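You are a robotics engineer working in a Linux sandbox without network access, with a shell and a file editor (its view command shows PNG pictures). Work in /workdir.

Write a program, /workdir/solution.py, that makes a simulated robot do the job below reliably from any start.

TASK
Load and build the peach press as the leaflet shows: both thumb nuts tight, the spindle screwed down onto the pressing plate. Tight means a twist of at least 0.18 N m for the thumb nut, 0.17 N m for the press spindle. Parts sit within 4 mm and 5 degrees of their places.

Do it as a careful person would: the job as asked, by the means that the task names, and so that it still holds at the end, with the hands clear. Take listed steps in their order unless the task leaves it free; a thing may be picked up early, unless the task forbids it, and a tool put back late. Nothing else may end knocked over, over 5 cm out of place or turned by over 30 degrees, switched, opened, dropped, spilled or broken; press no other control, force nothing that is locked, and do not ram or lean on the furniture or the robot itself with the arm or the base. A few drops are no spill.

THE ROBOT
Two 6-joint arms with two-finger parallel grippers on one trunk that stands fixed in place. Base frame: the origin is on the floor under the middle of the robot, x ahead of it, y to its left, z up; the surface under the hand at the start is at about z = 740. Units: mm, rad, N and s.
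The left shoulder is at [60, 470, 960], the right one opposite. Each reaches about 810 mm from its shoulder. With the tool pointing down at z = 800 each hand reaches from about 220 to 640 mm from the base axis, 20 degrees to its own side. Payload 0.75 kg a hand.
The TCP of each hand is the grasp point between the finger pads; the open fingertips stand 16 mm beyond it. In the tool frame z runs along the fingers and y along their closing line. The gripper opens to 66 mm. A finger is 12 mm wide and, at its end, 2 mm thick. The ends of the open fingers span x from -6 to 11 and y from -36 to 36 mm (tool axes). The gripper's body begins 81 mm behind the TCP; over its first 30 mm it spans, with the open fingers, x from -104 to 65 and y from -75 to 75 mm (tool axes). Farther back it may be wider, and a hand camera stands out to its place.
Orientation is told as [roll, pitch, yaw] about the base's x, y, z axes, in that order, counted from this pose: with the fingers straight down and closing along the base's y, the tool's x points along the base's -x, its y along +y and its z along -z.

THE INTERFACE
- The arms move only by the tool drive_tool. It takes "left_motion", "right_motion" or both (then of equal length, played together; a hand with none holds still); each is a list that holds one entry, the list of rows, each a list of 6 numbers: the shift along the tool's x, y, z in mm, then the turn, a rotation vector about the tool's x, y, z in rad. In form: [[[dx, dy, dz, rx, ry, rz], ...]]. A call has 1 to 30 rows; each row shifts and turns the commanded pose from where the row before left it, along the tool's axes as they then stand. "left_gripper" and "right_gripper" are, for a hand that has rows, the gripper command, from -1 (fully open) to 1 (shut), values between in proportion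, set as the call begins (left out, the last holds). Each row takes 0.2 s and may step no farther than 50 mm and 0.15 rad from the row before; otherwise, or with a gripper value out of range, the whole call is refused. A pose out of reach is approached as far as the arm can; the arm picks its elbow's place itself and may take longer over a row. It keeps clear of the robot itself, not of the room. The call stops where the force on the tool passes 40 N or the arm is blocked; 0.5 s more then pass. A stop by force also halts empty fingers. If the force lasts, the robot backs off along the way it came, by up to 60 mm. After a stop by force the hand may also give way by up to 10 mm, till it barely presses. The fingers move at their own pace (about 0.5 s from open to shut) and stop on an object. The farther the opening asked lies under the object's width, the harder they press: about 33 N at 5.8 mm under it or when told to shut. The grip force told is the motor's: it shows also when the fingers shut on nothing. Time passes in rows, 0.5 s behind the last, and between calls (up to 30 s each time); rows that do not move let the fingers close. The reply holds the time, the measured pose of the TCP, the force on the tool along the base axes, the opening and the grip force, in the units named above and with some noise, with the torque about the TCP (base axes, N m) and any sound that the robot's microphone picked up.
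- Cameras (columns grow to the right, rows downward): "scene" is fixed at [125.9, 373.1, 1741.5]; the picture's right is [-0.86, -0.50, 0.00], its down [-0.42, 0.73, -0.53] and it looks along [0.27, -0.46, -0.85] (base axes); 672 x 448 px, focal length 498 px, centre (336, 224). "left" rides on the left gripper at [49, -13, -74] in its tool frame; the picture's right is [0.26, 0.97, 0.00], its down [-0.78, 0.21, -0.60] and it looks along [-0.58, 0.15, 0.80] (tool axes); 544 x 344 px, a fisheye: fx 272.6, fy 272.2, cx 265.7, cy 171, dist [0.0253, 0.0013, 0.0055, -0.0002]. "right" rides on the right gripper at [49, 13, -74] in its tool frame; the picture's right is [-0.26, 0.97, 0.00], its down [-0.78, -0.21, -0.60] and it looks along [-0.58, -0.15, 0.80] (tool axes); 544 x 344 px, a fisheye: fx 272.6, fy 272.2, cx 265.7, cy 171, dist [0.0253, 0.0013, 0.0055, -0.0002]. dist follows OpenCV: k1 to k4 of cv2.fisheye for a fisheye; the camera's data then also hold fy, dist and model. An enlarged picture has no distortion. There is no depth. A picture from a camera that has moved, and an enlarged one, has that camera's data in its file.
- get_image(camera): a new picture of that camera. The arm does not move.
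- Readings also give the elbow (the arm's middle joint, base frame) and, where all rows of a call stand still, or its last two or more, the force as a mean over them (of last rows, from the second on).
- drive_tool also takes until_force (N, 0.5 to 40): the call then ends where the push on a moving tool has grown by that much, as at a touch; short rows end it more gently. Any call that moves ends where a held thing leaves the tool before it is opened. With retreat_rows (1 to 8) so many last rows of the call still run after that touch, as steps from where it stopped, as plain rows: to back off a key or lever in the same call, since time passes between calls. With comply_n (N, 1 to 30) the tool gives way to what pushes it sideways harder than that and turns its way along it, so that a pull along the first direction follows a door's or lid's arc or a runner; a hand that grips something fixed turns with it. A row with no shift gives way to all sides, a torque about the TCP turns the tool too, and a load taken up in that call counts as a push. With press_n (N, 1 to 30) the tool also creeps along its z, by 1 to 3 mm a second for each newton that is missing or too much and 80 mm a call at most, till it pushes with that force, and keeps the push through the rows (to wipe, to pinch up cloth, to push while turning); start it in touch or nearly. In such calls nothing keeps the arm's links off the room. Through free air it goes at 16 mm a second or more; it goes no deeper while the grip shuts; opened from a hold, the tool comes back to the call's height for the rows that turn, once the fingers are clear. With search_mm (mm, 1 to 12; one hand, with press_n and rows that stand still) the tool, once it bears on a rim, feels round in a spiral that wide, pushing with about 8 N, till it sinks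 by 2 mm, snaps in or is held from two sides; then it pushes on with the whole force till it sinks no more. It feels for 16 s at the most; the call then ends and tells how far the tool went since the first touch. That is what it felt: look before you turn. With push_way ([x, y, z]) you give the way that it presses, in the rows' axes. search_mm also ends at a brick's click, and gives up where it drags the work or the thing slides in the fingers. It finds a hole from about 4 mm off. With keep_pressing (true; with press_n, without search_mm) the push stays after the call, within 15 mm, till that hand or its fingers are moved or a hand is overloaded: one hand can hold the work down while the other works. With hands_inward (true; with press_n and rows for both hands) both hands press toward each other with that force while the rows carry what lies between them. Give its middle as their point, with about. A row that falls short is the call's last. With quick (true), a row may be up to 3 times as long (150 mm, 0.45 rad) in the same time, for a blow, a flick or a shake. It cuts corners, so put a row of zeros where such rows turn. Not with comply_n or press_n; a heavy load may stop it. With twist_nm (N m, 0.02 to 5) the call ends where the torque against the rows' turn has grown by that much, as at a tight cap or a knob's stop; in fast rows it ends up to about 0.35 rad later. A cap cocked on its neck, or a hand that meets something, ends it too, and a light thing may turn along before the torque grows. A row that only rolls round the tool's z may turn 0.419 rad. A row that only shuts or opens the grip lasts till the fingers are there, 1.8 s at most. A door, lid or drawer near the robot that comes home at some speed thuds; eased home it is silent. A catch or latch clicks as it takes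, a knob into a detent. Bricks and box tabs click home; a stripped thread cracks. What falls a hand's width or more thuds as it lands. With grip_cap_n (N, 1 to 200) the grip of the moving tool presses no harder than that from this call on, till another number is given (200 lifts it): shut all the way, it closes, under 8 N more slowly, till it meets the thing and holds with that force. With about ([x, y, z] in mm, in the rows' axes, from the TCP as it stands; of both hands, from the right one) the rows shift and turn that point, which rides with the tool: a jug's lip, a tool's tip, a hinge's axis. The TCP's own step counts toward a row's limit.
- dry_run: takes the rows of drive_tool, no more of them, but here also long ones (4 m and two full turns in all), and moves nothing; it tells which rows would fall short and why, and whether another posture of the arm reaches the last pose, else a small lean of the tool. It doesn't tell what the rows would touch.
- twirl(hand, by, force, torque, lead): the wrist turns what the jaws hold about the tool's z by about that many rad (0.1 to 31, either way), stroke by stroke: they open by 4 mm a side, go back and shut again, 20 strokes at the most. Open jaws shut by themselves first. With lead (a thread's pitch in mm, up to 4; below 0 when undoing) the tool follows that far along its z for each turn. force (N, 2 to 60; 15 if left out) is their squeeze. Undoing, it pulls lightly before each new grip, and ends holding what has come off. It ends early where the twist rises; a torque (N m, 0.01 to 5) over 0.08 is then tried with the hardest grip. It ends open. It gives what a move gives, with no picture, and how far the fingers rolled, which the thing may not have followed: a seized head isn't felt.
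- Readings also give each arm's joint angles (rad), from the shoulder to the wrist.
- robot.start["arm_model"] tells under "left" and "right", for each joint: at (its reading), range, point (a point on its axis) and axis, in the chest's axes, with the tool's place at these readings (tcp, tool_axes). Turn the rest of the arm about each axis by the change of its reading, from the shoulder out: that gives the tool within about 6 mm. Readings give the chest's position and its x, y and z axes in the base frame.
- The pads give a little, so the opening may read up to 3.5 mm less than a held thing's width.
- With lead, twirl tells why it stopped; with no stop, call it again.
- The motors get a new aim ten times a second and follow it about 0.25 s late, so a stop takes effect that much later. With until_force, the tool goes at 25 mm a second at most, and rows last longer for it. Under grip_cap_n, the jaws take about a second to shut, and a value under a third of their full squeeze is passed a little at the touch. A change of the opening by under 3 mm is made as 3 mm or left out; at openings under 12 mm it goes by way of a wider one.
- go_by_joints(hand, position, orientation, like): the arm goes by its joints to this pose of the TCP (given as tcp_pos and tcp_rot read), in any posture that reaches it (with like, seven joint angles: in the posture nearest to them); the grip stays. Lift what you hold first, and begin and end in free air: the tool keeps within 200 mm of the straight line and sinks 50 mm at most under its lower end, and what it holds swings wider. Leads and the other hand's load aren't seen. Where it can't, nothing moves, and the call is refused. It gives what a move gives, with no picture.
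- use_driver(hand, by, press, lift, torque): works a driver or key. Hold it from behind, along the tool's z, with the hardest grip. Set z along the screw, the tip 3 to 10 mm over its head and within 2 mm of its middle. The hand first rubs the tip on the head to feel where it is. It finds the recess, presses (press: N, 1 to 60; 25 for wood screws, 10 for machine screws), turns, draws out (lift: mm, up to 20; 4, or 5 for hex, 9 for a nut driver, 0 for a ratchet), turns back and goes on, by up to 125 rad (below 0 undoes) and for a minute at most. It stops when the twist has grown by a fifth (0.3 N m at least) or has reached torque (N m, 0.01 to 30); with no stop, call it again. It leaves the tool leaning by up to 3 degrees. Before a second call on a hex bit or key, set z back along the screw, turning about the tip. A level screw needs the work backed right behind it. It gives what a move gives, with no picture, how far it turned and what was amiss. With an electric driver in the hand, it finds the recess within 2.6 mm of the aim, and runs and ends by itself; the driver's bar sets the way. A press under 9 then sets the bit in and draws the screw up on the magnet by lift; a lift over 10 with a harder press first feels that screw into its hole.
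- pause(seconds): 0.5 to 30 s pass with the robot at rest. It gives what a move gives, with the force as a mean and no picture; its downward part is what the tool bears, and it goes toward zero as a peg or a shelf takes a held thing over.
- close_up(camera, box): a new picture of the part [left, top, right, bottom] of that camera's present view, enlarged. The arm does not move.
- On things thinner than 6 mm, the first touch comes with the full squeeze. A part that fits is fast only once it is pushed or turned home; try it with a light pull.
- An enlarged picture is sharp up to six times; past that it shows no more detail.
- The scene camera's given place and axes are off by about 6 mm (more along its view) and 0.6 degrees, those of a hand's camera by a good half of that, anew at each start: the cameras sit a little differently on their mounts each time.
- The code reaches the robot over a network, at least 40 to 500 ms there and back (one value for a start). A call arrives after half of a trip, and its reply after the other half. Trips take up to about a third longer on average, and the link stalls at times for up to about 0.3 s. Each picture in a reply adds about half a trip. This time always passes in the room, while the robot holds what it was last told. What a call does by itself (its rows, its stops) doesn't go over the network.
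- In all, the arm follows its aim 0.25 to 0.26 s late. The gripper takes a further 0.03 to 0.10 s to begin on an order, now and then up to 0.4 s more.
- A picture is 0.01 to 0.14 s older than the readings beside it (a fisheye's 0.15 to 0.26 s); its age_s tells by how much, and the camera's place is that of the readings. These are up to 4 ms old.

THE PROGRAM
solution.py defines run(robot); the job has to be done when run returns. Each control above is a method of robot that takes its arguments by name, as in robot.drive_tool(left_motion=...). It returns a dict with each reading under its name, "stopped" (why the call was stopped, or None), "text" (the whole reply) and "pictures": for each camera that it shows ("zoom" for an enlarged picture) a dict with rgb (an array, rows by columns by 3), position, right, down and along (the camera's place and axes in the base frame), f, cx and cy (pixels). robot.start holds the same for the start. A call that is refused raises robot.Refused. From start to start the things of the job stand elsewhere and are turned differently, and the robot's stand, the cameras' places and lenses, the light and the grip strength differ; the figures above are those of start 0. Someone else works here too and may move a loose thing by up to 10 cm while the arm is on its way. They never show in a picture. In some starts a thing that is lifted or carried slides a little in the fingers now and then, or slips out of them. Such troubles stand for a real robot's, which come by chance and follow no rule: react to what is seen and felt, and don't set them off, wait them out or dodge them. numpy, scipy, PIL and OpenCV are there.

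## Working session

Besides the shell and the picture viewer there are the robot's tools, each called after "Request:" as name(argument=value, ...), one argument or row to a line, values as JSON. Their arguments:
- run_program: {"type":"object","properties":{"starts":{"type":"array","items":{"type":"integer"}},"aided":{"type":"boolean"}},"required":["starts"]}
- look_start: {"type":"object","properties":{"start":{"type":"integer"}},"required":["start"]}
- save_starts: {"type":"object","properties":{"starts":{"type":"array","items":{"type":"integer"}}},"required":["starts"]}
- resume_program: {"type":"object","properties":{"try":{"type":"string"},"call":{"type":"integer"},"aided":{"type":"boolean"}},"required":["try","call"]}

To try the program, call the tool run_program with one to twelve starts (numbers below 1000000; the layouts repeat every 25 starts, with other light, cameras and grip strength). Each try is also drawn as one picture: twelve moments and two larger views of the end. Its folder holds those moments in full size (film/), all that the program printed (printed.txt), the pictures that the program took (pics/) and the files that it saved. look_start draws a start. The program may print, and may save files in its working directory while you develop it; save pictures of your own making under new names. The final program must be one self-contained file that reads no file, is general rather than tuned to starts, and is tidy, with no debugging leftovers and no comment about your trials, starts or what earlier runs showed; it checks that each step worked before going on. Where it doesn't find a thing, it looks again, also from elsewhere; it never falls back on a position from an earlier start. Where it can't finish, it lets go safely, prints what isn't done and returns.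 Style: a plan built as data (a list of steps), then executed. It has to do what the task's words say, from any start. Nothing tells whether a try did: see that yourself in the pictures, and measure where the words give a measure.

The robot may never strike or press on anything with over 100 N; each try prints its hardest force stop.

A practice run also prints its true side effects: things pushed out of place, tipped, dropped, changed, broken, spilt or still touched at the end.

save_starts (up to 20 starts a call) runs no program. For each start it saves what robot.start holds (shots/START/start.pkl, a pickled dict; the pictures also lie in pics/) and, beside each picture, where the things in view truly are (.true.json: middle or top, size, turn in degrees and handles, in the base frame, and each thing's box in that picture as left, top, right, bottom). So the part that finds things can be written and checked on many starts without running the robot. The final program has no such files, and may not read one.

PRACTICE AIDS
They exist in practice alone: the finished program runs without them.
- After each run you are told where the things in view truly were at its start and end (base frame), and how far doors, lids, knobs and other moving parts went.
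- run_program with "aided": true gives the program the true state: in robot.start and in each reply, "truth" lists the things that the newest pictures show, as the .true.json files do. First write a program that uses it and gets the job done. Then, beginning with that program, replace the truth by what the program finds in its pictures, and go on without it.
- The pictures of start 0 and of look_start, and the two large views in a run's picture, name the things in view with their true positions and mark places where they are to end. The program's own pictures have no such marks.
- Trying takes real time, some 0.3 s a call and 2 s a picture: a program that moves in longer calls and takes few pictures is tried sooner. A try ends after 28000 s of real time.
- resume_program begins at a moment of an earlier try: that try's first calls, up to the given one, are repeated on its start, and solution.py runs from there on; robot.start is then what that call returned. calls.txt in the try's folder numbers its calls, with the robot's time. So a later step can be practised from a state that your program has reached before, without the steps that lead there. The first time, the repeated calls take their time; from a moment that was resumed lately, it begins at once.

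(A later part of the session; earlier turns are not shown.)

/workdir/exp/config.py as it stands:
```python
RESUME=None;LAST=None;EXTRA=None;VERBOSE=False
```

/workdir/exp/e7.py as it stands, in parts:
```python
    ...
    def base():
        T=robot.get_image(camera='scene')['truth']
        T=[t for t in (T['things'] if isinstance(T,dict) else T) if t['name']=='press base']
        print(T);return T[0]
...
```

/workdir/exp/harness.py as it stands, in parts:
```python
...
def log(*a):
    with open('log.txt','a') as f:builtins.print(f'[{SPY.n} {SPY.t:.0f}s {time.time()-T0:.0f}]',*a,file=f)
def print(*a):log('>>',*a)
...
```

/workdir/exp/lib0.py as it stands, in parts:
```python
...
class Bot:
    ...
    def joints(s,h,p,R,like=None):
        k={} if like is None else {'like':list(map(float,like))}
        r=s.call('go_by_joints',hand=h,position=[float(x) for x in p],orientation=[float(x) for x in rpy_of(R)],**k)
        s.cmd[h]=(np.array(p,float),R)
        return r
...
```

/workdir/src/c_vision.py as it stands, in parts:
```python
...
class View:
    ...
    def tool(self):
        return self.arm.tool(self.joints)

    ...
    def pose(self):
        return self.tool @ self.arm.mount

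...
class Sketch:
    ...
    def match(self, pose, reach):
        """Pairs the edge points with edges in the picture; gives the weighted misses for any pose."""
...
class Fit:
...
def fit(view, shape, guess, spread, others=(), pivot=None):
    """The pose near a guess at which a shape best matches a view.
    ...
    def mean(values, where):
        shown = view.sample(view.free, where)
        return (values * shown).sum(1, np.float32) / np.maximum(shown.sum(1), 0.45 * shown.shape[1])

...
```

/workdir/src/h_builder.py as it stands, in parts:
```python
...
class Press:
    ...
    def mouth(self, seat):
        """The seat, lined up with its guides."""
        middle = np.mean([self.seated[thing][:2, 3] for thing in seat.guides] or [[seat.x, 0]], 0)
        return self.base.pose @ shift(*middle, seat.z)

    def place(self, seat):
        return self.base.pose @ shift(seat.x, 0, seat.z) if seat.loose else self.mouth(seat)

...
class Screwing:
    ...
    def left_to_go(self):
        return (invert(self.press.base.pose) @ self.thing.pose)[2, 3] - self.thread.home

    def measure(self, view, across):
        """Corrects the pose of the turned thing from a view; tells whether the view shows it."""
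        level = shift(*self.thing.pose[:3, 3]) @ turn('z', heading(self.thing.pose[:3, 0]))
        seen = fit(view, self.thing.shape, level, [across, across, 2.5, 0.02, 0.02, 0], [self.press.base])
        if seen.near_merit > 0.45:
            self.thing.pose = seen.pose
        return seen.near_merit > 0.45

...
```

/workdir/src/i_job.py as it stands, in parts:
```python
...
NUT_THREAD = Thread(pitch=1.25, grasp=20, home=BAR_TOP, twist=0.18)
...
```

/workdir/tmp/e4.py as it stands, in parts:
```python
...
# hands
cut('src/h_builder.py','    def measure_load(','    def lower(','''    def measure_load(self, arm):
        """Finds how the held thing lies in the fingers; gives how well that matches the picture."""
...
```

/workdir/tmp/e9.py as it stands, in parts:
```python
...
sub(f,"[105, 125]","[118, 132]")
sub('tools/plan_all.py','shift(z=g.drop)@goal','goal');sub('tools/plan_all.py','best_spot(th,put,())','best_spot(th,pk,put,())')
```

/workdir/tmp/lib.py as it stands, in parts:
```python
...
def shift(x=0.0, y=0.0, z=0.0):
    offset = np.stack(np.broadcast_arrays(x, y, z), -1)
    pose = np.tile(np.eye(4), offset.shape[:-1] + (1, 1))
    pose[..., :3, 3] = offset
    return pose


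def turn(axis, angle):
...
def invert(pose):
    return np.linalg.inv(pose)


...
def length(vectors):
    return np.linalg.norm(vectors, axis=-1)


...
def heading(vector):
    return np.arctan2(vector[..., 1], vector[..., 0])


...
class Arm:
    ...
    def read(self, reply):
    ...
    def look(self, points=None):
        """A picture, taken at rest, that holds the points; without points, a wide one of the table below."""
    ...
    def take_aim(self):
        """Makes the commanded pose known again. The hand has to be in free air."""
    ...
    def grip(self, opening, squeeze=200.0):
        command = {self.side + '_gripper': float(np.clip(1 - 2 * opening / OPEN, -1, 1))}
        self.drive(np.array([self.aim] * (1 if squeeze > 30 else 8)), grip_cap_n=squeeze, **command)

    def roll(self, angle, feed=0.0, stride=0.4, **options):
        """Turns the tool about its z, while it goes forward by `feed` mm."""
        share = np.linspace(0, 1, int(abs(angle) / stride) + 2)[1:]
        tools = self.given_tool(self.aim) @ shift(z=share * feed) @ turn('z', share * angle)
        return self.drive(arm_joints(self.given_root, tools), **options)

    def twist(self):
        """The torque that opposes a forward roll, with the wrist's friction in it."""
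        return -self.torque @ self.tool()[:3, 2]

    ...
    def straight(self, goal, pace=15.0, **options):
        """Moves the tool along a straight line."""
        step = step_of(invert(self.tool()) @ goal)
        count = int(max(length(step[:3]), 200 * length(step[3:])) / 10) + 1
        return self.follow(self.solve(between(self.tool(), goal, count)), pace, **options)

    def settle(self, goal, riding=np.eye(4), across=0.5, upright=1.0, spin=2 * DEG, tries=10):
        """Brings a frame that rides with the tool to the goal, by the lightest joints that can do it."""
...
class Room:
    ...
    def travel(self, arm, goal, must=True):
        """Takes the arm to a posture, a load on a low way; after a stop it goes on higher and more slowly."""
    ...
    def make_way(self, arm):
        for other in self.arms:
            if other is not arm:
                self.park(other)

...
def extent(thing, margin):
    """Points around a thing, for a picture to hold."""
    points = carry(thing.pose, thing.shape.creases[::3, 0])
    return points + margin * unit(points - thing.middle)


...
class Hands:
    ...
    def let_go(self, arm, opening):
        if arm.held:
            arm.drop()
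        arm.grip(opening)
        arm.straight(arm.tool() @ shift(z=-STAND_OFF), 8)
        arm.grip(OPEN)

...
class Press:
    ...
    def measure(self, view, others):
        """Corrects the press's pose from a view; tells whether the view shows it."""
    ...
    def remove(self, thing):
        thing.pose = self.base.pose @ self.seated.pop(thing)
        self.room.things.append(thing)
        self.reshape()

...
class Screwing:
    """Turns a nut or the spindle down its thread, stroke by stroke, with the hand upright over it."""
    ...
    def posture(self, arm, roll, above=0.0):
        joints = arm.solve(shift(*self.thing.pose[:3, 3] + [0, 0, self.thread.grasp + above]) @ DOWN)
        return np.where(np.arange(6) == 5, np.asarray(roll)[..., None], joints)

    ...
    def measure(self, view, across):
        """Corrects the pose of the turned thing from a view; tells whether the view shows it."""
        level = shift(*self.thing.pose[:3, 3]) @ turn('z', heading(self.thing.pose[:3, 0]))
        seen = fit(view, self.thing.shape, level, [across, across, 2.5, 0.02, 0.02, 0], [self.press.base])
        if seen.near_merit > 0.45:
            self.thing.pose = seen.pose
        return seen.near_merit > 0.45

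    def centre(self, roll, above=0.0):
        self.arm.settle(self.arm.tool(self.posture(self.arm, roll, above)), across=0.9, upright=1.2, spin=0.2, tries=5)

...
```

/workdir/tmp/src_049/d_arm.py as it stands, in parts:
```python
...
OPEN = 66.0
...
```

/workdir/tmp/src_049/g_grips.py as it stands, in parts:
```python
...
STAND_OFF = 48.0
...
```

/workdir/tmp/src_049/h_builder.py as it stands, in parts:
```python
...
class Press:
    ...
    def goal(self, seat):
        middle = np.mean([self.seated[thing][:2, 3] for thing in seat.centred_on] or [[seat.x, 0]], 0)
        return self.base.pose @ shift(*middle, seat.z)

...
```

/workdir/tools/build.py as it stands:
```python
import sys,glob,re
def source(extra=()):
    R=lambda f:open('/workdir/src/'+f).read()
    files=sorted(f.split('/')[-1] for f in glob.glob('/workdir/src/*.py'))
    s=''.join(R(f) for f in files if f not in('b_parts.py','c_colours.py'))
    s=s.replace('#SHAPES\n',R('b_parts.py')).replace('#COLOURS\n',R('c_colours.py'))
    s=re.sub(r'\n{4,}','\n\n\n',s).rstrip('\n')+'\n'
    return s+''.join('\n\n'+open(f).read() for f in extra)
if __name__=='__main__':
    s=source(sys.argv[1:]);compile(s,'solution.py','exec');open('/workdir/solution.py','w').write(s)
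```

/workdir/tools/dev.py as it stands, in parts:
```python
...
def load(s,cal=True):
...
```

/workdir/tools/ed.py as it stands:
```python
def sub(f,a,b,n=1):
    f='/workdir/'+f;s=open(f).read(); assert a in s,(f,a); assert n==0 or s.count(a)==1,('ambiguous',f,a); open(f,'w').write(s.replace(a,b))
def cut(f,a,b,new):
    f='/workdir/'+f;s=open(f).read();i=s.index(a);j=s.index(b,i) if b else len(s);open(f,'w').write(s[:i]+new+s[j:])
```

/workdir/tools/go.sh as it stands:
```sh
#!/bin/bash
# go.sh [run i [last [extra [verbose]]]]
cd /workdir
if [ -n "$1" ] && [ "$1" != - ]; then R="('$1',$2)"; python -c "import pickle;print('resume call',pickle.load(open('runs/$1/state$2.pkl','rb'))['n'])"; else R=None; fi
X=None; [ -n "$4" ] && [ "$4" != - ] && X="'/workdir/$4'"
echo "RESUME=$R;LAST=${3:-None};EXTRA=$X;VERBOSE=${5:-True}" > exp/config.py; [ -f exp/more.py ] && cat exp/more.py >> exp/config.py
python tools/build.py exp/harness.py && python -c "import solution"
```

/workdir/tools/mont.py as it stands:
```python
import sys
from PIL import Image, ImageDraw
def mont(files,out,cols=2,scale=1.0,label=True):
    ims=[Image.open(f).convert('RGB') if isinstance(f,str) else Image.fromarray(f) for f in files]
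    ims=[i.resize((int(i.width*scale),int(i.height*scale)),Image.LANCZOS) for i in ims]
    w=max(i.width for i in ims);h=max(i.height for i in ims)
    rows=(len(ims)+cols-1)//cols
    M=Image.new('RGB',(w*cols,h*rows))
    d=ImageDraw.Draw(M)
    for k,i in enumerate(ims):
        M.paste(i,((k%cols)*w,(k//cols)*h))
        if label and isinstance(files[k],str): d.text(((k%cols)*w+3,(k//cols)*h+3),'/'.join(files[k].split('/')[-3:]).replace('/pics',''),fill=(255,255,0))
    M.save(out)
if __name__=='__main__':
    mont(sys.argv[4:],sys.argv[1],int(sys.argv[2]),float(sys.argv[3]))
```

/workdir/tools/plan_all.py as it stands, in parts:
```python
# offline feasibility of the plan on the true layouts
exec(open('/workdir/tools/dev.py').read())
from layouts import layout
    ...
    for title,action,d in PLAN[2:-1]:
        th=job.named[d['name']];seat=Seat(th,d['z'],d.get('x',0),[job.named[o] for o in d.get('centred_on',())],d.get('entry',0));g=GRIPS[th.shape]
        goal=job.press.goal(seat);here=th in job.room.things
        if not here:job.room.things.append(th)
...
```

```bash
cd /workdir && awk '($1>=682 && $1<=703) || ($1>=728 && $1<=737) || ($1>=1029 && $1<=1043)' runs/049_start11/trace.txt | cut -c1-150; grep "^\[103[0-9]" runs/049_start11/log.txt | cut -c1-200; python tools/mont.py tmp/m.png 3 0.9 runs/049_start11/ov0682.jpg runs/049_start11/ov0717.jpg runs/049_start11/ov0737.jpg
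```

```text
683 1114 r follow<straight<lower 3 [363.3, -127.9, 916.4] [0.94, 0.31, 1.66, -0.25, 1.02, 1.03] F [0, 2, 1] o 29.4 
684 1115 r settle<lower<try_seat 1 [363.0, -128.9, 910.5] [0.94, 0.31, 1.68, -0.25, 1.0, 1.03] F [5, 6, -1] o 29.4 
685 1116 r settle<lower<try_seat 1 [363.6, -128.5, 909.4] [0.94, 0.31, 1.69, -0.26, 0.98, 1.03] F [4, 6, -1] o 29.4 
686 1117 r settle<lower<try_seat 1 [363.5, -128.2, 909.1] [0.94, 0.31, 1.69, -0.26, 0.98, 1.03] F [4, 6, -1] o 29.4 
687 1118 r settle<lower<try_seat 4 [363.4, -128.4, 904.7] [0.93, 0.32, 1.69, -0.25, 0.98, 1.03] F [0, 2, -2] o 29.4 
688 1120 r settle<lower<try_seat 1 [363.5, -128.5, 904.7] [0.93, 0.32, 1.69, -0.25, 0.98, 1.03] F [2, 1, -2] o 29.4 
689 1121 r settle<lower<try_seat 1 [363.7, -128.6, 904.2] [0.93, 0.32, 1.7, -0.25, 0.96, 1.03] F [6, 6, 4] o 29.4 
690 1122 r settle<lower<try_seat 4 [364.6, -128.5, 900.7] [0.93, 0.33, 1.7, -0.26, 0.96, 1.04] F [-4, -5, -3] o 29.4 
691 1124 r settle<lower<try_seat 4 [365.1, -128.2, 898.5] [0.93, 0.34, 1.7, -0.26, 0.96, 1.03] F [-1, -3, -3] o 29.4 
692 1125 r settle<lower<try_seat 1 [365.1, -128.5, 898.5] [0.93, 0.34, 1.7, -0.26, 0.96, 1.03] F [0, -5, -4] o 29.4 
693 1127 r settle<lower<try_seat 4 [365.6, -128.1, 895.8] [0.93, 0.34, 1.7, -0.26, 0.96, 1.04] F [3, 0, 1] o 29.4 
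694 1128 r settle<lower<try_seat 1 [365.7, -128.1, 895.8] [0.93, 0.34, 1.7, -0.26, 0.95, 1.04] F [6, 4, 10] o 29.4 
695 1129 r settle<lower<try_seat 1 [365.6, -128.1, 895.8] [0.93, 0.34, 1.7, -0.26, 0.94, 1.04] F [8, 5, 11] o 29.4 
696 1131 r settle<lower<try_seat 4 [365.6, -128.2, 895.7] [0.93, 0.33, 1.71, -0.26, 0.94, 1.04] F [8, 4, 13] o 29.4 
697 1132 r settle<lower<try_seat 4 [365.5, -128.2, 895.7] [0.93, 0.33, 1.71, -0.26, 0.94, 1.04] F [3, -3, 5] o 29.4 
698 1134 r settle<lower<try_seat 4 [365.6, -128.0, 895.6] [0.93, 0.34, 1.7, -0.26, 0.94, 1.04] F [5, -2, 9] o 29.4 
699 1136 r follow<straight<try_seat 7 [359.2, -135.0, 900.6] [0.93, 0.34, 1.67, -0.24, 1.04, 1.01] F [1, -5, -26] o 29.7 
700 1139 r follow<travel<hover 4 [359.3, -135.6, 920.6] [0.93, 0.32, 1.62, -0.22, 1.12, 0.99] F [0, 2, 1] o 0.0 STOP
701 1140 l grip<free<careful 1 [376.8, 473.1, 1094.3] [-0.02, -0.15, 1.62, 0.01, 1.65, -0.05] F [1, 1, 1] o 65.5 
702 1141 r grip<free<careful 1 [359.2, -135.6, 920.6] [0.93, 0.32, 1.62, -0.22, 1.12, 0.99] F [1, 2, 1] o 66.0 
703 1142 r take_aim<travel<look_down_on J [359.4, -135.1, 917.9] [0.93, 0.33, 1.62, -0.22, 1.12, 0.99] F [-3, -3, 2] o 66.0 
728 1185 r settle<grasp<pick 1 [363.5, -163.4, 865.9] [0.82, 0.34, 1.8, -0.08, 0.9, 0.5] F [3, 4, 2] o 43.9 
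729 1187 r settle<grasp<pick 4 [362.0, -164.1, 860.5] [0.82, 0.35, 1.8, -0.08, 0.89, 0.5] F [0, 1, -2] o 43.9 
730 1188 r settle<grasp<pick 1 [361.9, -164.3, 860.6] [0.82, 0.35, 1.8, -0.08, 0.9, 0.5] F [-2, -2, -2] o 43.9 
731 1189 r settle<grasp<pick 1 [362.8, -163.2, 862.9] [0.82, 0.35, 1.79, -0.08, 0.91, 0.5] F [-4, -4, -3] o 43.9 
732 1190 r grip<grasp<pick 1 [363.1, -163.0, 864.7] [0.82, 0.35, 1.78, -0.08, 0.92, 0.49] F [-3, -1, 0] o 29.7 
733 1192 r follow<straight<pick 6 [362.8, -163.9, 886.7] [0.82, 0.31, 1.76, -0.07, 0.98, 0.48] F [-1, 0, -8] o 29.7 
734 1194 r follow<travel<hover 3 [362.8, -164.6, 915.3] [0.82, 0.26, 1.72, -0.07, 1.07, 0.47] F [-1, 0, -9] o 29.7 
735 1196 r follow<travel<hover 6 [365.8, -132.0, 921.8] [0.85, 0.41, 1.47, -0.03, 1.28, 0.82] F [-7, -8, -4] o 29.7 
1029 1632 r grip<tighten<run 1 [434.8, -132.4, 891.2] [0.74, 0.6, 1.25, -0.02, 1.3, -2.31] F [4, 4, 0] o 43.9 
1030 1633 r roll<wind_back<run 2 [434.1, -133.2, 891.4] [0.74, 0.6, 1.25, -0.02, 1.31, -2.79] F [-2, -2, -2] o 43.9 
1031 1634 r settle<centre<run 1 [435.8, -133.4, 891.8] [0.74, 0.6, 1.25, -0.02, 1.3, -2.8] F [-2, -2, -1] o 43.9 
1032 1635 r settle<centre<run 1 [436.3, -132.7, 891.9] [0.74, 0.6, 1.25, -0.02, 1.3, -2.8] F [-4, -4, -2] o 43.9 
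1033 1639 r grip<run<try_screwing 8 [437.4, -131.5, 892.6] [0.74, 0.6, 1.25, -0.02, 1.3, -2.8] F [-4, -3, 0] o 29.2 
1034 1640 r follow<straight<stroke 2 [437.5, -131.5, 892.6] [0.74, 0.6, 1.25, -0.02, 1.29, -2.8] F [-4, -3, 4] o 29.2 
1035 1646 r roll<stroke<run 30 [444.5, -145.3, 891.2] [0.72, 0.6, 1.25, -0.04, 1.31, -1.31] F [1, 0, 2] o 20.7 STOP
1036 1647 r grip<stroke<run 1 [445.0, -145.9, 891.4] [0.72, 0.6, 1.25, -0.05, 1.31, -1.31] F [0, -1, 0] o 43.7 
1037 1648 r take_aim<wind_back<run J [444.7, -146.1, 891.6] [0.72, 0.6, 1.25, -0.05, 1.32, -1.31] F [2, 1, -2] o 43.7 
1038 1650 r roll<wind_back<run 4 [455.1, -150.7, 893.5] [0.7, 0.6, 1.24, -0.06, 1.3, -2.77] F [10, 2, -6] o 43.7 
1041 1654 r grip<let_go<run 1 [454.1, -150.0, 894.3] [0.7, 0.6, 1.24, -0.06, 1.3, -2.79] F [6, 0, -4] o 43.5 
1042 1657 r follow<straight<let_go 10 [453.2, -149.0, 944.5] [0.7, 0.56, 1.14, -0.05, 1.44, -2.79] F [-1, 0, -5] o 43.7 
1043 1658 r grip<let_go<run 1 [453.1, -149.4, 946.0] [0.7, 0.56, 1.14, -0.05, 1.44, -2.79] F [-1, -2, -6] o 65.5 
[1033 1639s 1917]   grip right 29.2 8.7 tilt 1 q [0.74, 0.6, 1.25, -0.02, 1.3, -2.8]
[1035 1646s 1939] !! drive_tool ['stopped in row 12 (right hand): the torque grew by the amount asked; the commanded pose is now the measured one']
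[1036 1647s 1942]   stroke True left 0.4 [ 0.1 -1.2 -0.3]
```

View /workdir/tmp/m.png

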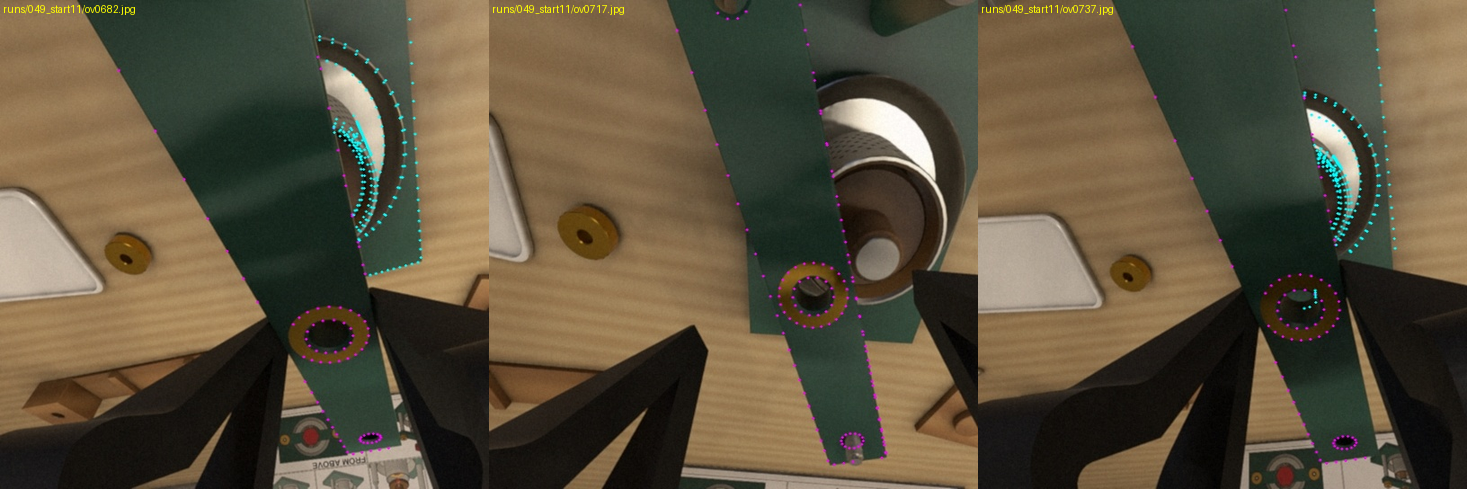

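```bash
cd /workdir && for s in 12 13 14 15 16 17; do echo "== $s"; grep -B3 "tighten" runs/049_start$s/log.txt | grep "tighten\|grip.* 3[0-9]\.[0-9] tilt\|grip.* 2[0-9]\.[0-9] tilt" | sed 's/ [0-9]*s [0-9]*\]/]/; s/\/[0-9]* / /g; s/ q .*//' | cut -c1-150 | paste - - | head -7; done; for s in 14 15; do python -c "
import pickle;print([pickle.load(open('runs/049_start$s/state%d.pkl'%i,'rb'))['n'] for i in (10,11,12)])"; done
```

```text
== 12
[564]   grip right 29.1 28.3 tilt 0	[572]   tighten 0.36 14 left -0.6 -2 2 7 2 21 30 32 33 28 40 37/12
[706]   grip right 28.5 27.9 tilt 1	[717]   tighten 0.38 17 left -0.9 1 -0 5 4 24 27 27 27 32 30 33 33 38 43/15
[893]   grip right 48.3 27.6 tilt 0	[915]   tighten 0.41 28 left -1.7 -0 -0 6 4 20 26 26 27 31 28 27 30 32 35 37 35 38 32 33 37 37 33 33 36 50/31
== 13
[674]   grip right 28.7 28.4 tilt 0	[699]   tighten 0.35 31 left -0.2 3 2 1 -0 5 10 10 9 0 4 -5 -6 -5 -8 -4 7 18 19 24 26 25 21 29 28 30 36 37 34/37
[845]   grip right 27.3 27.9 tilt 0	[863]   tighten 0.38 24 left 1.4 4 3 4 6 9 12 11 20 23 25 25 31 31 31 30 33 33 37 37 37 47/26
[1006]   grip right 48.3 27.8 tilt 1	[1021]   tighten 0.4 21 left -0.6 1 -2 5 4 26 29 27 29 28 33 36 33 36 36 34 34 34 50/21
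== 14
[637]   grip right 28.7 33.3 tilt 1	[662]   tighten 0.06 31 left 1.3 1 6 3 2 5 3 6 4 7 6 4 6 4 10 9 4 6 7 4 3 8 -3 7 1 5 4 10 3/38
[687]   grip right 29.0 33.2 tilt 1	[712]   tighten 0.36 31 left 0.2 0 4 1 2 14 25 23 24 24 30 32 34 37 38 37 34 29 33 25 32 21 13 -2 1 7 9 7 12/38
[894]   grip right 29.0 32.7 tilt 1	[919]   tighten 0.31 31 left 0.4 -0 -5 5 -0 24 21 21 20 18 17 16 15 9 9 9 8 8 3 -3 -3 -5 8 9 16 30 32 29 33/37
[1074]   grip right 48.2 32.5 tilt 1	[1095]   tighten 0.36 27 left -1.1 -0 4 4 -2 28 27 28 24 24 31 25 31 28 35 29 39 34 39 31 36 34 35 35 40/32
== 15
[589]   grip left 28.9 32.6 tilt 1	[599]   tighten 0.37 16 left -0.3 3 6 2 3 26 25 23 28 28 31 37 40 41/14
[740]   grip right 28.9 33.1 tilt 1	[765]   tighten 0.25 31 left 0.2 -1 -1 5 3 7 4 9 14 16 6 10 12 3 7 12 11 9 16 13 11 20 24 22 27 22 24 28 20/38
[786]   grip right 29.1 33.1 tilt 1	[811]   tighten 0.2 31 left 0.4 2 7 3 4 25 21 24 25 21 16 14 14 17 13 10 9 -7 -2 -5 0 -5 -1 -3 2 12 10 16 20/38
[830]   grip right 29.1 32.6 tilt 1	[855]   tighten 0.26 31 left 0.2 6 -1 -0 1 29 27 26 23 18 19 16 13 14 15 14 4 -3 -9 -6 -3 -5 -3 1 3 11 9 14 15/38
[870]   grip right 29.1 32.7 tilt 1	[895]   tighten 0.25 31 left 0.2 4 5 2 8 31 29 28 23 26 22 19 16 20 12 7 -7 -2 -2 0 -1 -2 6 -2 5 2 6 12 8/37
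[1083]   grip right 48.6 33.2 tilt 1	[1108]   tighten 0.03 31 left -0.1 6 2 6 4 5 4 5 6 4 7 1 1 7 7 4 5 5 5 5 4 7 8 6 7 6 8 3 7/39
[1126]   grip right 48.6 32.9 tilt 1	[1134]   tighten 0.36 14 left -0.8 -0 3 4 3 23 33 38 35 36 36 40/11
== 16
[690]   grip right 28.7 33.0 tilt 1	[698]   tighten 0.38 14 left 1.9 3 5 2 1 24 35 36 37 34 39 42/10
[856]   grip right 27.0 33.1 tilt 1	[870]   tighten 0.38 20 left -0.0 5 3 -0 3 17 27 24 28 24 34 25 35 31 40 35 41 40/20
[1066]   grip right 48.8 32.8 tilt 1	[1076]   tighten 0.36 16 left 0.4 -1 2 4 3 21 32 30 32 30 37 35 38 39/14
== 17
[707]   grip right 28.9 33.1 tilt 1	[732]   tighten 0.27 31 left -0.2 -6 2 0 4 19 27 26 26 23 19 21 16 12 -6 1 -4 1 2 1 5 3 3 -3 3 15 18 22 29/37
[756]   grip right 29.2 32.9 tilt 1	[781]   tighten 0.28 31 left -0.1 6 -0 7 -0 19 30 32 -3 5 10 16 7 5 10 2 8 13 7 6 10 9 11 15 15 17 20 21 23/38
[808]   grip right 28.9 33.3 tilt 1	[833]   tighten 0.22 31 left 0.1 1 5 4 5 22 24 26 25 23 21 22 20 20 13 14 -1 -8 -6 2 3 5 -3 0 3 -2 3 5 16/37
[856]   grip right 28.9 32.7 tilt 1	[881]   tighten 0.3 31 left 0.0 -2 2 4 4 23 29 34 28 23 25 17 17 20 17 17 13 13 10 6 5 1 5 -1 -3 -7 -4 -2 4/39
[1030]   grip right 27.0 32.5 tilt 1	[1045]   tighten 0.37 21 left 0.1 4 5 3 4 9 15 22 26 31 31 28 30 42 31 36 37 38 45/21
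[1442]   grip right 48.5 33.3 tilt 1	[1447]   tighten 0.36 11 left -1.6 7 -4 -1 1 20 28 33 41/6
[483, 715, 922]
[463, 602, 898]
```

```bash
cd /workdir && cat > exp/x_tight.py <<'EOF'
def main(job,robot):
    th=job.named['first thumb nut'];job.press.remove(th);S=Screwing(job.hands,job.press,th,NUT_THREAD);arm=S.arm
    job.room.make_way(arm);job.room.travel(arm,S.posture(arm,S.first,33));arm.grip(OPEN)
    S.measure(arm.look(extent(th,45)),3);S.centre(S.first,20);arm.straight(arm.tool(S.posture(arm,S.first,2)),8)
    def yaw():
        t=robot.get_image(camera=arm.side).get('truth');t=t['things'] if isinstance(t,dict) else t
        n=min((x for x in t if x['name']=='thumb nut'),key=lambda x:length(np.array(x['centre'])-th.middle));b=[x for x in t if x['name']=='press base']
        return n['yaw'],n['centre'],b and b[0]['yaw']
    def trial(tag,r0,step,n,above=0,dx=0,fast=None):
        if not arm.aim_known:arm.take_aim()
        arm.roll(r0-0.15-arm.aim[5]);S.measure(arm.look(extent(th,13)),1)
        arm.settle(arm.tool(S.posture(arm,r0-.15,above))@shift(-dx),across=.6,upright=.8,spin=.2,tries=8)
        y0=yaw();arm.roll(.15);fr=np.mean([arm.twist() for _ in range(3) if arm.roll(.01)]);arm.grip(0);q0=arm.joints[5];p0=arm.tool()[:3,3]
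        out=[];F=[];O=[]
        for _ in range(n):
            ok=arm.roll(step,stride=fast[0],twist_nm=fast[1]) if fast else arm.roll(step)
            out.append(f'{100*(arm.twist()-fr):.0f}/{100*(arm.joints[5]-q0):.0f}'+('' if ok else '!'));F.append(arm.force);O.append(arm.opening)
            if not ok:break
        arm.read(robot.pause(seconds=2));late=arm.twist()-fr;d=arm.tool()[:3,3]-p0
        arm.grip(S.opening);log('T',tag,'r0',r0,*out,'late',round(late,2),'o',min(O),max(O),'F',np.mean(F,0),'d',d,y0[0],'->',yaw())
    trial('slow',-2.65,.015,30)
    trial('mid',-2.65,.04,14)
    trial('fast',-2.65,.4,1,fast=(.05,.33))
    trial('slow2',-1.0,.02,22)
    trial('mid2',-1.0,.04,14)
    trial('dx2',-2.65,.02,22,dx=2)
    trial('low',-2.65,.02,22,above=-2.5)
    trial('high',-2.65,.02,22,above=3)
    trial('slow3',0.6,.02,22)
    trial('fast2',0.6,.4,1,fast=(.1,.33))
    job.hands.let_go(arm,S.opening)
main(job,robot)
EOF
tools/go.sh 049_start17 11 11 exp/x_tight.py False
```

```text
resume call 884
```

Request:
resume_program(
  try="049_start17",
  call=884,
  aided=true,
)

```text
start 17: the program ran to its end; ended at 1503 s after 352 calls; force stops 0; side effects: none; picture: runs/050_start17/film.png
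truly, at the start (base frame, mm): press base middle [543.0, -23.0, 811.0], turned 104.0 degrees; juice pan middle [300.0, 84.0, 753.0], turned -47.0 degrees; drain plate middle [504.0, 235.0, 764.0], turned -93.0 degrees; press sleeve middle [401.0, 383.0, 773.0], turned 174.0 degrees; peach ring middle [268.0, -359.0, 752.0], turned -79.0 degrees; divider plate middle [508.0, 320.0, 762.0], turned -93.0 degrees; peach ring middle [283.0, -433.0, 752.0], turned -79.0 degrees; pressing plate middle [500.0, 150.0, 779.0], turned -93.0 degrees; cross bar middle [513.0, -335.0, 758.0], turned -169.0 degrees; thumb nut middle [309.0, -147.0, 748.0], turned 90.0 degrees; thumb nut middle [375.0, -127.0, 748.0], turned 161.0 degrees; press spindle middle [666.0, -518.0, 756.0], turned -134.0 degrees; fruit dish middle [276.0, -396.0, 744.0], turned -79.0 degrees; spindle rest middle [434.0, -400.0, 760.0], turned -100.0 degrees; plate board middle [504.0, 235.0, 750.0], turned -93.0 degrees
truly, at the end (base frame, mm): press base middle [335.0, -137.0, 811.0], turned 36.0 degrees; juice pan middle [336.0, -137.0, 765.0], turned -8.0 degrees; drain plate middle [336.0, -136.0, 760.0], turned 122.0 degrees; press sleeve middle [337.0, -136.0, 789.0], turned -29.0 degrees; peach ring middle [335.0, -138.0, 772.0], turned -73.0 degrees; divider plate middle [336.0, -136.0, 782.0], turned 123.0 degrees; peach ring middle [337.0, -138.0, 793.0], turned -58.0 degrees; pressing plate middle [338.0, -135.0, 820.0], turned 168.0 degrees; cross bar middle [335.0, -137.0, 863.0], turned -144.0 degrees; thumb nut middle [505.0, -215.0, 748.0], turned 75.0 degrees; thumb nut middle [398.0, -91.0, 879.0], turned 147.0 degrees; leaflet middle [754.0, -112.0, 873.0], turned -91.0 degrees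; fruit dish middle [276.0, -396.0, 744.0], turned -79.0 degrees; plate board middle [504.0, 235.0, 750.0], turned -93.0 degrees; spindle rest middle [434.0, -400.0, 760.0], turned -100.0 degrees
```

```bash
cd /workdir; grep " T \|!!" runs/050_start17/log.txt | sed 's/ [0-9]*s [0-9]*\]/]/' | cut -c1-420
```

```text
[942] T slow r0 -2.65 22/0 19/1 30/2 7/6 -7/7 -1/9 9/10 9/11 -3/14 2/15 1/17 4/17 2/19 2/20 7/21 9/24 11/25 12/26 7/28 14/29 19/30 14/32 23/33 27/34 25/35 27/37 30/38 34/40 35/40 38/42 late 0.27 o 27.0 28.9 F [3.6 2.4 0.6] d [ 1.8 -0.5  0.1] 155.0 -> (154.0, [398.0, -90.0, 879.0], 36.0)
[972] T mid r0 -2.65 23/2 18/6 15/11 8/15 -6/19 -2/24 -1/27 -3/32 10/35 17/38 32/41 43/45 47/49 46/52 late 0.35 o 27.0 28.9 F [2.3 2.1 0.5] d [ 0.3 -0.1  0.1] 154.0 -> (149.0, [398.0, -91.0, 879.0], 36.0)
[993] T fast r0 -2.65 8/39 late 0.06 o 27.4 27.4 F [ 0.7 -1.  -1.3] d [ 2.  -0.7  0.4] 149.0 -> (149.0, [398.0, -91.0, 879.0], 36.0)
[1029] T slow2 r0 -1.0 23/0 27/2 27/4 25/6 16/8 23/10 11/13 19/14 -7/18 -2/20 -3/22 -3/24 -6/26 1/27 3/30 4/31 9/33 5/35 22/36 19/38 26/40 33/41 late 0.28 o 27.0 29.2 F [1.7 0.2 0.5] d [-0.3 -0.3 -0.2] 149.0 -> (149.0, [398.0, -91.0, 879.0], 36.0)
[1063] T mid2 r0 -1.0 29/2 23/6 19/10 3/15 -7/20 -2/23 -2/28 7/31 10/35 23/38 31/41 37/45 55/48 47/52 late 0.41 o 27.0 29.2 F [3.5 2.3 2.2] d [-0.6 -2.2 -0.2] 149.0 -> (148.0, [398.0, -91.0, 879.0], 36.0)
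[1104] T dx2 r0 -2.65 20/0 32/1 32/4 36/5 33/7 28/10 27/11 16/14 23/17 21/18 19/21 16/23 14/25 12/27 5/29 10/31 4/34 -1/36 -5/38 -20/40 -13/43 4/44 late -0.03 o 27.4 29.2 F [-0.7 -1.2  0.8] d [0.3 0.7 0.4] 148.0 -> (148.0, [398.0, -91.0, 879.0], 36.0)
[1143] T low r0 -2.65 18/0 36/1 34/3 37/5 32/7 31/10 26/12 22/14 17/16 19/19 19/20 19/22 10/25 13/27 -10/30 -1/32 3/34 -2/36 -1/37 -1/40 2/42 2/44 late 0.04 o 27.0 28.9 F [1.4 1.  1. ] d [ 0.2 -0.4 -0.1] 148.0 -> (147.0, [398.0, -91.0, 879.0], 36.0)
[1180] T high r0 -2.65 31/0 38/2 32/3 36/6 32/8 26/10 21/12 27/14 25/16 18/18 12/21 15/22 -9/26 -3/28 2/30 -5/32 -0/34 -0/36 -0/38 3/40 4/41 8/44 late 0.01 o 27.4 29.2 F [-0.  -0.4  0.5] d [ 2.1 -0.9  0. ] 147.0 -> (147.0, [398.0, -91.0, 879.0], 36.0)
[1217] T slow3 r0 0.6 20/0 23/2 19/5 13/7 22/9 -5/12 3/14 -8/16 3/18 -4/20 -2/22 -1/24 5/26 2/28 8/29 7/32 13/33 13/35 19/36 24/38 22/41 26/42 late 0.23 o 27.0 28.9 F [1.3 2.8 3.2] d [-2.6  0.9 -0.2] 147.0 -> (147.0, [398.0, -91.0, 879.0], 36.0)
[1233] T fast2 r0 0.6 21/38 late 0.22 o 27.4 27.4 F [0.1 0.4 0.2] d [-0.3 -0.5  0.2] 147.0 -> (147.0, [398.0, -91.0, 879.0], 36.0)
```

```bash
cd /workdir && cat > tmp/st2.py <<'EOF'
import glob,re,numpy as np,ast
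np.set_printoptions(precision=1,suppress=True,linewidth=200)
free=[]
for f in sorted(glob.glob('runs/04[69]_*/trace.txt')):
    prev=None;out=[]
    for l in open(f):
        m=re.match(r'(\d+) \d+ (\w) (\S+) (\w+) (\[.*?\]) (\[.*?\]) F (\[.*?\]) o ([\d.]+) ?(STOP)?',l)
        p=np.array(eval(m[5]));q=eval(m[6]);o=float(m[8])
        if m[3].startswith('roll<stroke'):
            if not prev[3].startswith('roll<stroke'):st=prev
            d=np.linalg.norm((p-st[0])[:2])
            if m[9]:out.append(f"{m[1]}:{'S' if st[2]>40 else 'N'} r{q[5]-st[1][5]:.1f} d{d:.0f} o{o-st[2]:+.0f}")
            else:free.append((d,o-st[2]))
        prev=(p,q,o,m[3])
    print(f[5:16],' | '.join(out))
print(np.percentile(np.array(free),[0,5,50,95,100],axis=0))
EOF
python tmp/st2.py
```

```text
046_start1/ 767:N r0.6 d1 o-0
046_start10 625:N r5.4 d2 o+1 | 780:N r4.6 d2 o+1 | 958:S r4.0 d2 o+0
046_start3/ 668:N r4.8 d1 o+0 | 850:N r5.1 d3 o+2 | 1005:S r4.1 d1 o-0
046_start4/ 586:N r5.0 d4 o+1 | 728:N r5.3 d2 o+1 | 983:S r4.0 d2 o+0
046_start5/ 578:N r5.4 d2 o+2 | 747:N r5.6 d1 o+0 | 947:S r4.7 d1 o+0
046_start6/ 660:N r4.7 d2 o+1 | 806:N r4.9 d2 o+1 | 1087:S r4.3 d2 o-1
046_start7/ 656:N r5.3 d1 o+2 | 811:N r5.5 d6 o-1 | 856:N r0.4 d0 o+1 | 1081:S r4.2 d1 o-0
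046_start8/ 
049_start11 898:N r5.3 d1 o+0 | 944:N r0.7 d1 o-0 | 990:N r0.7 d2 o-0 | 1035:N r1.5 d15 o-8 | 1189:N r0.2 d2 o+1 | 1368:S r4.8 d8 o-1
049_start12 553:N r5.4 d1 o+1 | 691:N r5.0 d3 o+1 | 880:S r4.2 d1 o+0
049_start13 659:N r5.2 d1 o+1 | 826:N r5.2 d3 o+1 | 993:S r4.8 d1 o+0
049_start14 619:N r0.4 d0 o+0 | 674:N r3.9 d2 o+1 | 876:N r0.6 d1 o-1 | 1060:S r4.1 d0 o-0
049_start15 576:N r-4.7 d5 o+1 | 724:N r5.4 d1 o+1 | 772:N r0.7 d2 o-1 | 815:N r1.5 d11 o-5 | 859:N r0.6 d1 o-1 | 1068:S r4.8 d9 o-2 | 1113:S r1.5 d1 o+0
049_start16 671:N r4.8 d8 o-0 | 841:N r5.0 d3 o+1 | 1055:S r4.7 d3 o+0
049_start17 690:N r5.4 d2 o+1 | 736:N r0.6 d1 o-1 | 788:N r1.7 d12 o-6 | 837:N r0.7 d0 o-0 | 1015:N r1.1 d5 o-1 | 1429:S r4.6 d2 o-0
049_start19 
[[ 0.  -3. ]
 [ 0.1 -0.8]
 [ 0.7 -0.2]
 [ 2.3  0. ]
 [ 3.4  2.3]]
```

```bash
cd /workdir && cat > tmp/e5.py <<'EOF'
import sys;sys.path.insert(0,'/workdir/tools')
from ed import *
cut('src/h_builder.py','    def measure(self, view, across):',None,'''    def measure(self, across, view=None):
        """Corrects the pose of the turned thing from a picture; tells whether that shows it."""
        view = view or self.arm.look(extent(self.thing, 9 + 4 * across))
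        level = shift(*self.thing.pose[:3, 3]) @ turn('z', heading(self.thing.pose[:3, 0]))
        seen = fit(view, self.thing.shape, level, [across, across, 2.5, 0.02, 0.02, 0], [self.press.base])
        if seen.near_merit > 0.45:
            self.thing.pose = seen.pose
        return seen.near_merit > 0.45

    def centre(self, roll, above=0.0):
        self.arm.settle(self.arm.tool(self.posture(self.arm, roll, above)), across=0.9, upright=1.2, spin=0.2, tries=5)

    def approach(self):
        """Brings the open fingers round the thing; False where it or the press is not seen in its place."""
        arm, thing = self.arm, self.thing
        self.room.make_way(arm)
        self.room.travel(arm, self.posture(arm, self.first, STAND_OFF - 15))
        arm.grip(OPEN)
        view, on_base = arm.look(extent(thing, 45)), invert(self.press.base.pose) @ thing.pose
        if not self.press.measure(view, [thing]):
            return False
        thing.pose = self.press.base.pose @ on_base
        if not self.measure(3, view):
            return False
        self.centre(self.first, 20)
        return arm.straight(arm.tool(self.posture(arm, self.first, 2)), 8)

    def stroke(self):
        """Runs the thing down with a moderate grip; tells whether it met its seat."""
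        arm, start = self.arm, self.arm.joints[5]
        arm.grip(0, 16)
        arm.straight(shift(z=-1) @ arm.tool())
        feed = self.thread.pitch * (self.last - start) / (2 * np.pi)
        seated = not arm.roll(self.last - start, feed, 0.4 if self.left_to_go() > 1.5 * feed + 1 else 0.14, twist_nm=0.12)
        arm.grip(self.opening)
        self.thing.pose = shift(z=-self.thread.pitch * (arm.joints[5] - start) / (2 * np.pi)) @ self.thing.pose
        return seated

    def tighten(self):
        """Turns on in small steps with the hardest grip; gives the torque that the thing withstood.

        The pads slip over the facets of a knurl, so the steps go on until they have met a corner.
        """
        arm = self.arm
        arm.roll(0.1)
        friction = np.mean([arm.twist() for _ in range(4) if arm.roll(0.01)])
        arm.grip(0)
        twists = [0.0]
        while len(twists) < 28 and np.mean(twists[-2:]) < self.thread.twist + 0.18 and arm.roll(0.025):
            twists.append(arm.twist() - friction)
        arm.grip(self.opening)
        return np.convolve(twists, [0.5, 0.5]).max()

    def wind_back(self):
        """Rolls the open hand back for the next stroke, centred on the thing and with the fingertips over the bar."""
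        arm = self.arm
        if not arm.aim_known:
            arm.take_aim()
            self.measure(3)
        offset = (invert(self.thing.pose) @ arm.tool())[:3, 3] - [0, 0, self.thread.grasp]
        if offset[2] < -1.5 or length(offset[:2]) > 3:
            self.centre(arm.joints[5], 1)
        arm.roll(self.first - arm.aim[5])
        return self.measure(1) or self.measure(4)

    def run(self):
        """Gives the torque that was reached; it breaks off where the thing is not seen in its place."""
        if not self.approach():
            return 0.0
        seated, twists = False, [0.0]
        for _ in range(int(12 * 5.6 / (self.last - self.first)) + 4):
            self.centre(self.first)
            if seated:
                twists.append(self.tighten())
                seated = twists[-1] > 0.14
            else:
                seated = self.stroke()
            if twists[-1] > self.thread.twist + 0.12 or len(twists) > 5 or not self.wind_back():
                break
        self.hands.let_go(self.arm, self.opening)
        return max(twists)
''')
sub('tools/plan_all.py',"d.get('centred_on',())","d.get('guides',())")
sub('tools/plan_all.py',"job.press.goal(seat)","job.press.mouth(seat)")
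EOF
python tmp/e5.py
tools/go.sh - - None - False; grep -v "torque grew" runs/049_start16/log.txt | awk '/== 6/{f=1} /== 7/{f=0} f' | sed 's/ [0-9]*s [0-9]*\]/]/' | cut -c1-160; grep -v "torque grew" runs/049_start19/log.txt | awk '/== 3/{f=1} /== 4/{f=0} f' | sed 's/ [0-9]*s [0-9]*\]/]/' | cut -c1-160
```

```text
[311] == 6 second peach ring
[318]   recheck RING e0.94 p0.80 s1.00 moved [0.2 1.2 1.6] [-0.1  0.1 -0. ] truth [-2.3 -3.9 -0.4]
[329]   grip right 48.3 3.4 tilt 12 q [0.66, 0.48, 2.01, 0.06, 0.81, 0.1]
[334]   ~ look ring1(356,-41,816,-32,1)
[334]   measure_load RING e0.85 p0.78 s0.83 moved [-0.  -0.5  0.7] [ 0.4  0.1 -0. ] truth [ 0.1 -3.2 -1. ]
[334]   measure PRESS e0.75 p0.61 s0.39 moved [ 0.8  0.  -0.9] [0.4 0.1 0.5] truth [ 0.1 -4.4 -0.4]
[345]   ~ look ring1(352,-39,793,-30,0)
[345]   measure PRESS e0.67 p0.62 s0.48 moved [-0.2 -0.4  0.6] [ 0.2 -0.1 -0.3] truth [ 0.5 -4.7  1.1]
[345]   is_seated RING e0.94 p0.80 s1.00 moved [-1.  4. -1.] [-0.6  0.2 -0. ] truth [ 0.2 -4.3 -0.4]
[345] >> second peach ring: it does not sit well, taking it up again
[350]   recheck RING e0.90 p1.00 s1.00 moved [ 0.3  0.1 -0.7] [ 0.1 -0.   0. ] truth [ 0.1 -4.1 -0.1]
[360] >> second peach ring: no hold, trying again
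[367]   recheck RING e0.88 p0.93 s1.00 moved [ 0.5 -0.2 -1.7] [ 0.1 -0.   0. ] truth [ 0.3 -4.3 -0.3]
[378]   grip right 49.3 4.5 tilt 0 q [0.98, 0.75, 1.28, 0.01, 1.09, -0.57]
[382]   ~ look ring1(356,-41,817,-30,0)
[382]   measure_load RING e0.74 p1.00 s0.80 moved [-0.1  0.3 -2.2] [ 1.5  0.1 -0. ] truth [-0.1 -3.  -1.6]
[382]   measure PRESS e0.71 p0.67 s0.41 moved [-0.1  0.2  0.8] [ 0.4 -0.3  0.7] truth [ 0.7 -4.8  1.3]
[393]   ~ look ring1(356,-40,793,-31,0) divider(357,-39,782,-151,0)
[393]   measure PRESS e0.68 p0.62 s0.50 moved [-0.1 -0.4 -1.1] [ 0.3  0.1 -0.2] truth [ 0.7 -4.2 -0.6]
[393]   is_seated RING e0.91 p0.97 s1.00 moved [-0.9  0.1  0.6] [-0.  -0.3  0. ] truth [ 0.2 -4.1 -0.5]
[170] == 3 drain plate onto the pin
[176]   ~ look base(348,117,811,-59,0) pan(348,117,765,-112,0)
[176]   recheck DRAIN e0.89 p0.94 s1.00 moved [ 0.7  0.6 -1. ] [-0.1  0.1  0. ] truth [11.9 -7.7 -1.2]
[187] >> drain plate: no hold, trying again
[196]   recheck DRAIN e0.91 p1.00 s1.00 moved [ 0.  -0.1 -0.9] [-0.   0.2  0. ] truth [11.6 -7.7 -1.1]
[212]   grip left 53.7 32.9 tilt 0 q [-0.3, 0.96, 0.98, 0.03, 1.27, 0.19]
[219]   ~ look drain(350,117,793,126,0)
[219]   measure_load DRAIN e0.88 p1.00 s0.84 moved [ 0.4  0.3 -1.3] [-0.   0.4  0. ] truth [ 9.2 -4.8 -1.3]
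[219]   measure PRESS e0.59 p0.64 s0.25 moved [-1.2  0.2 -1.4] [-0.3  0.3 -0.3] truth [ 9.1 -6.2 -0.9]
[235]   ~ look drain(349,117,760,126,0)
[235]   measure PRESS e0.65 p0.36 s0.31 moved [-0.2  0.2 -0.4] [-0.2  0.3 -0.5] truth [ 9.1 -6.4  0.1]
[235]   is_seated DRAIN e0.90 p0.82 s0.99 moved [ 0.  -0.3 -1. ] [ 0.   0.8 -0. ] truth [ 8.6 -4.7 -1.7]
```

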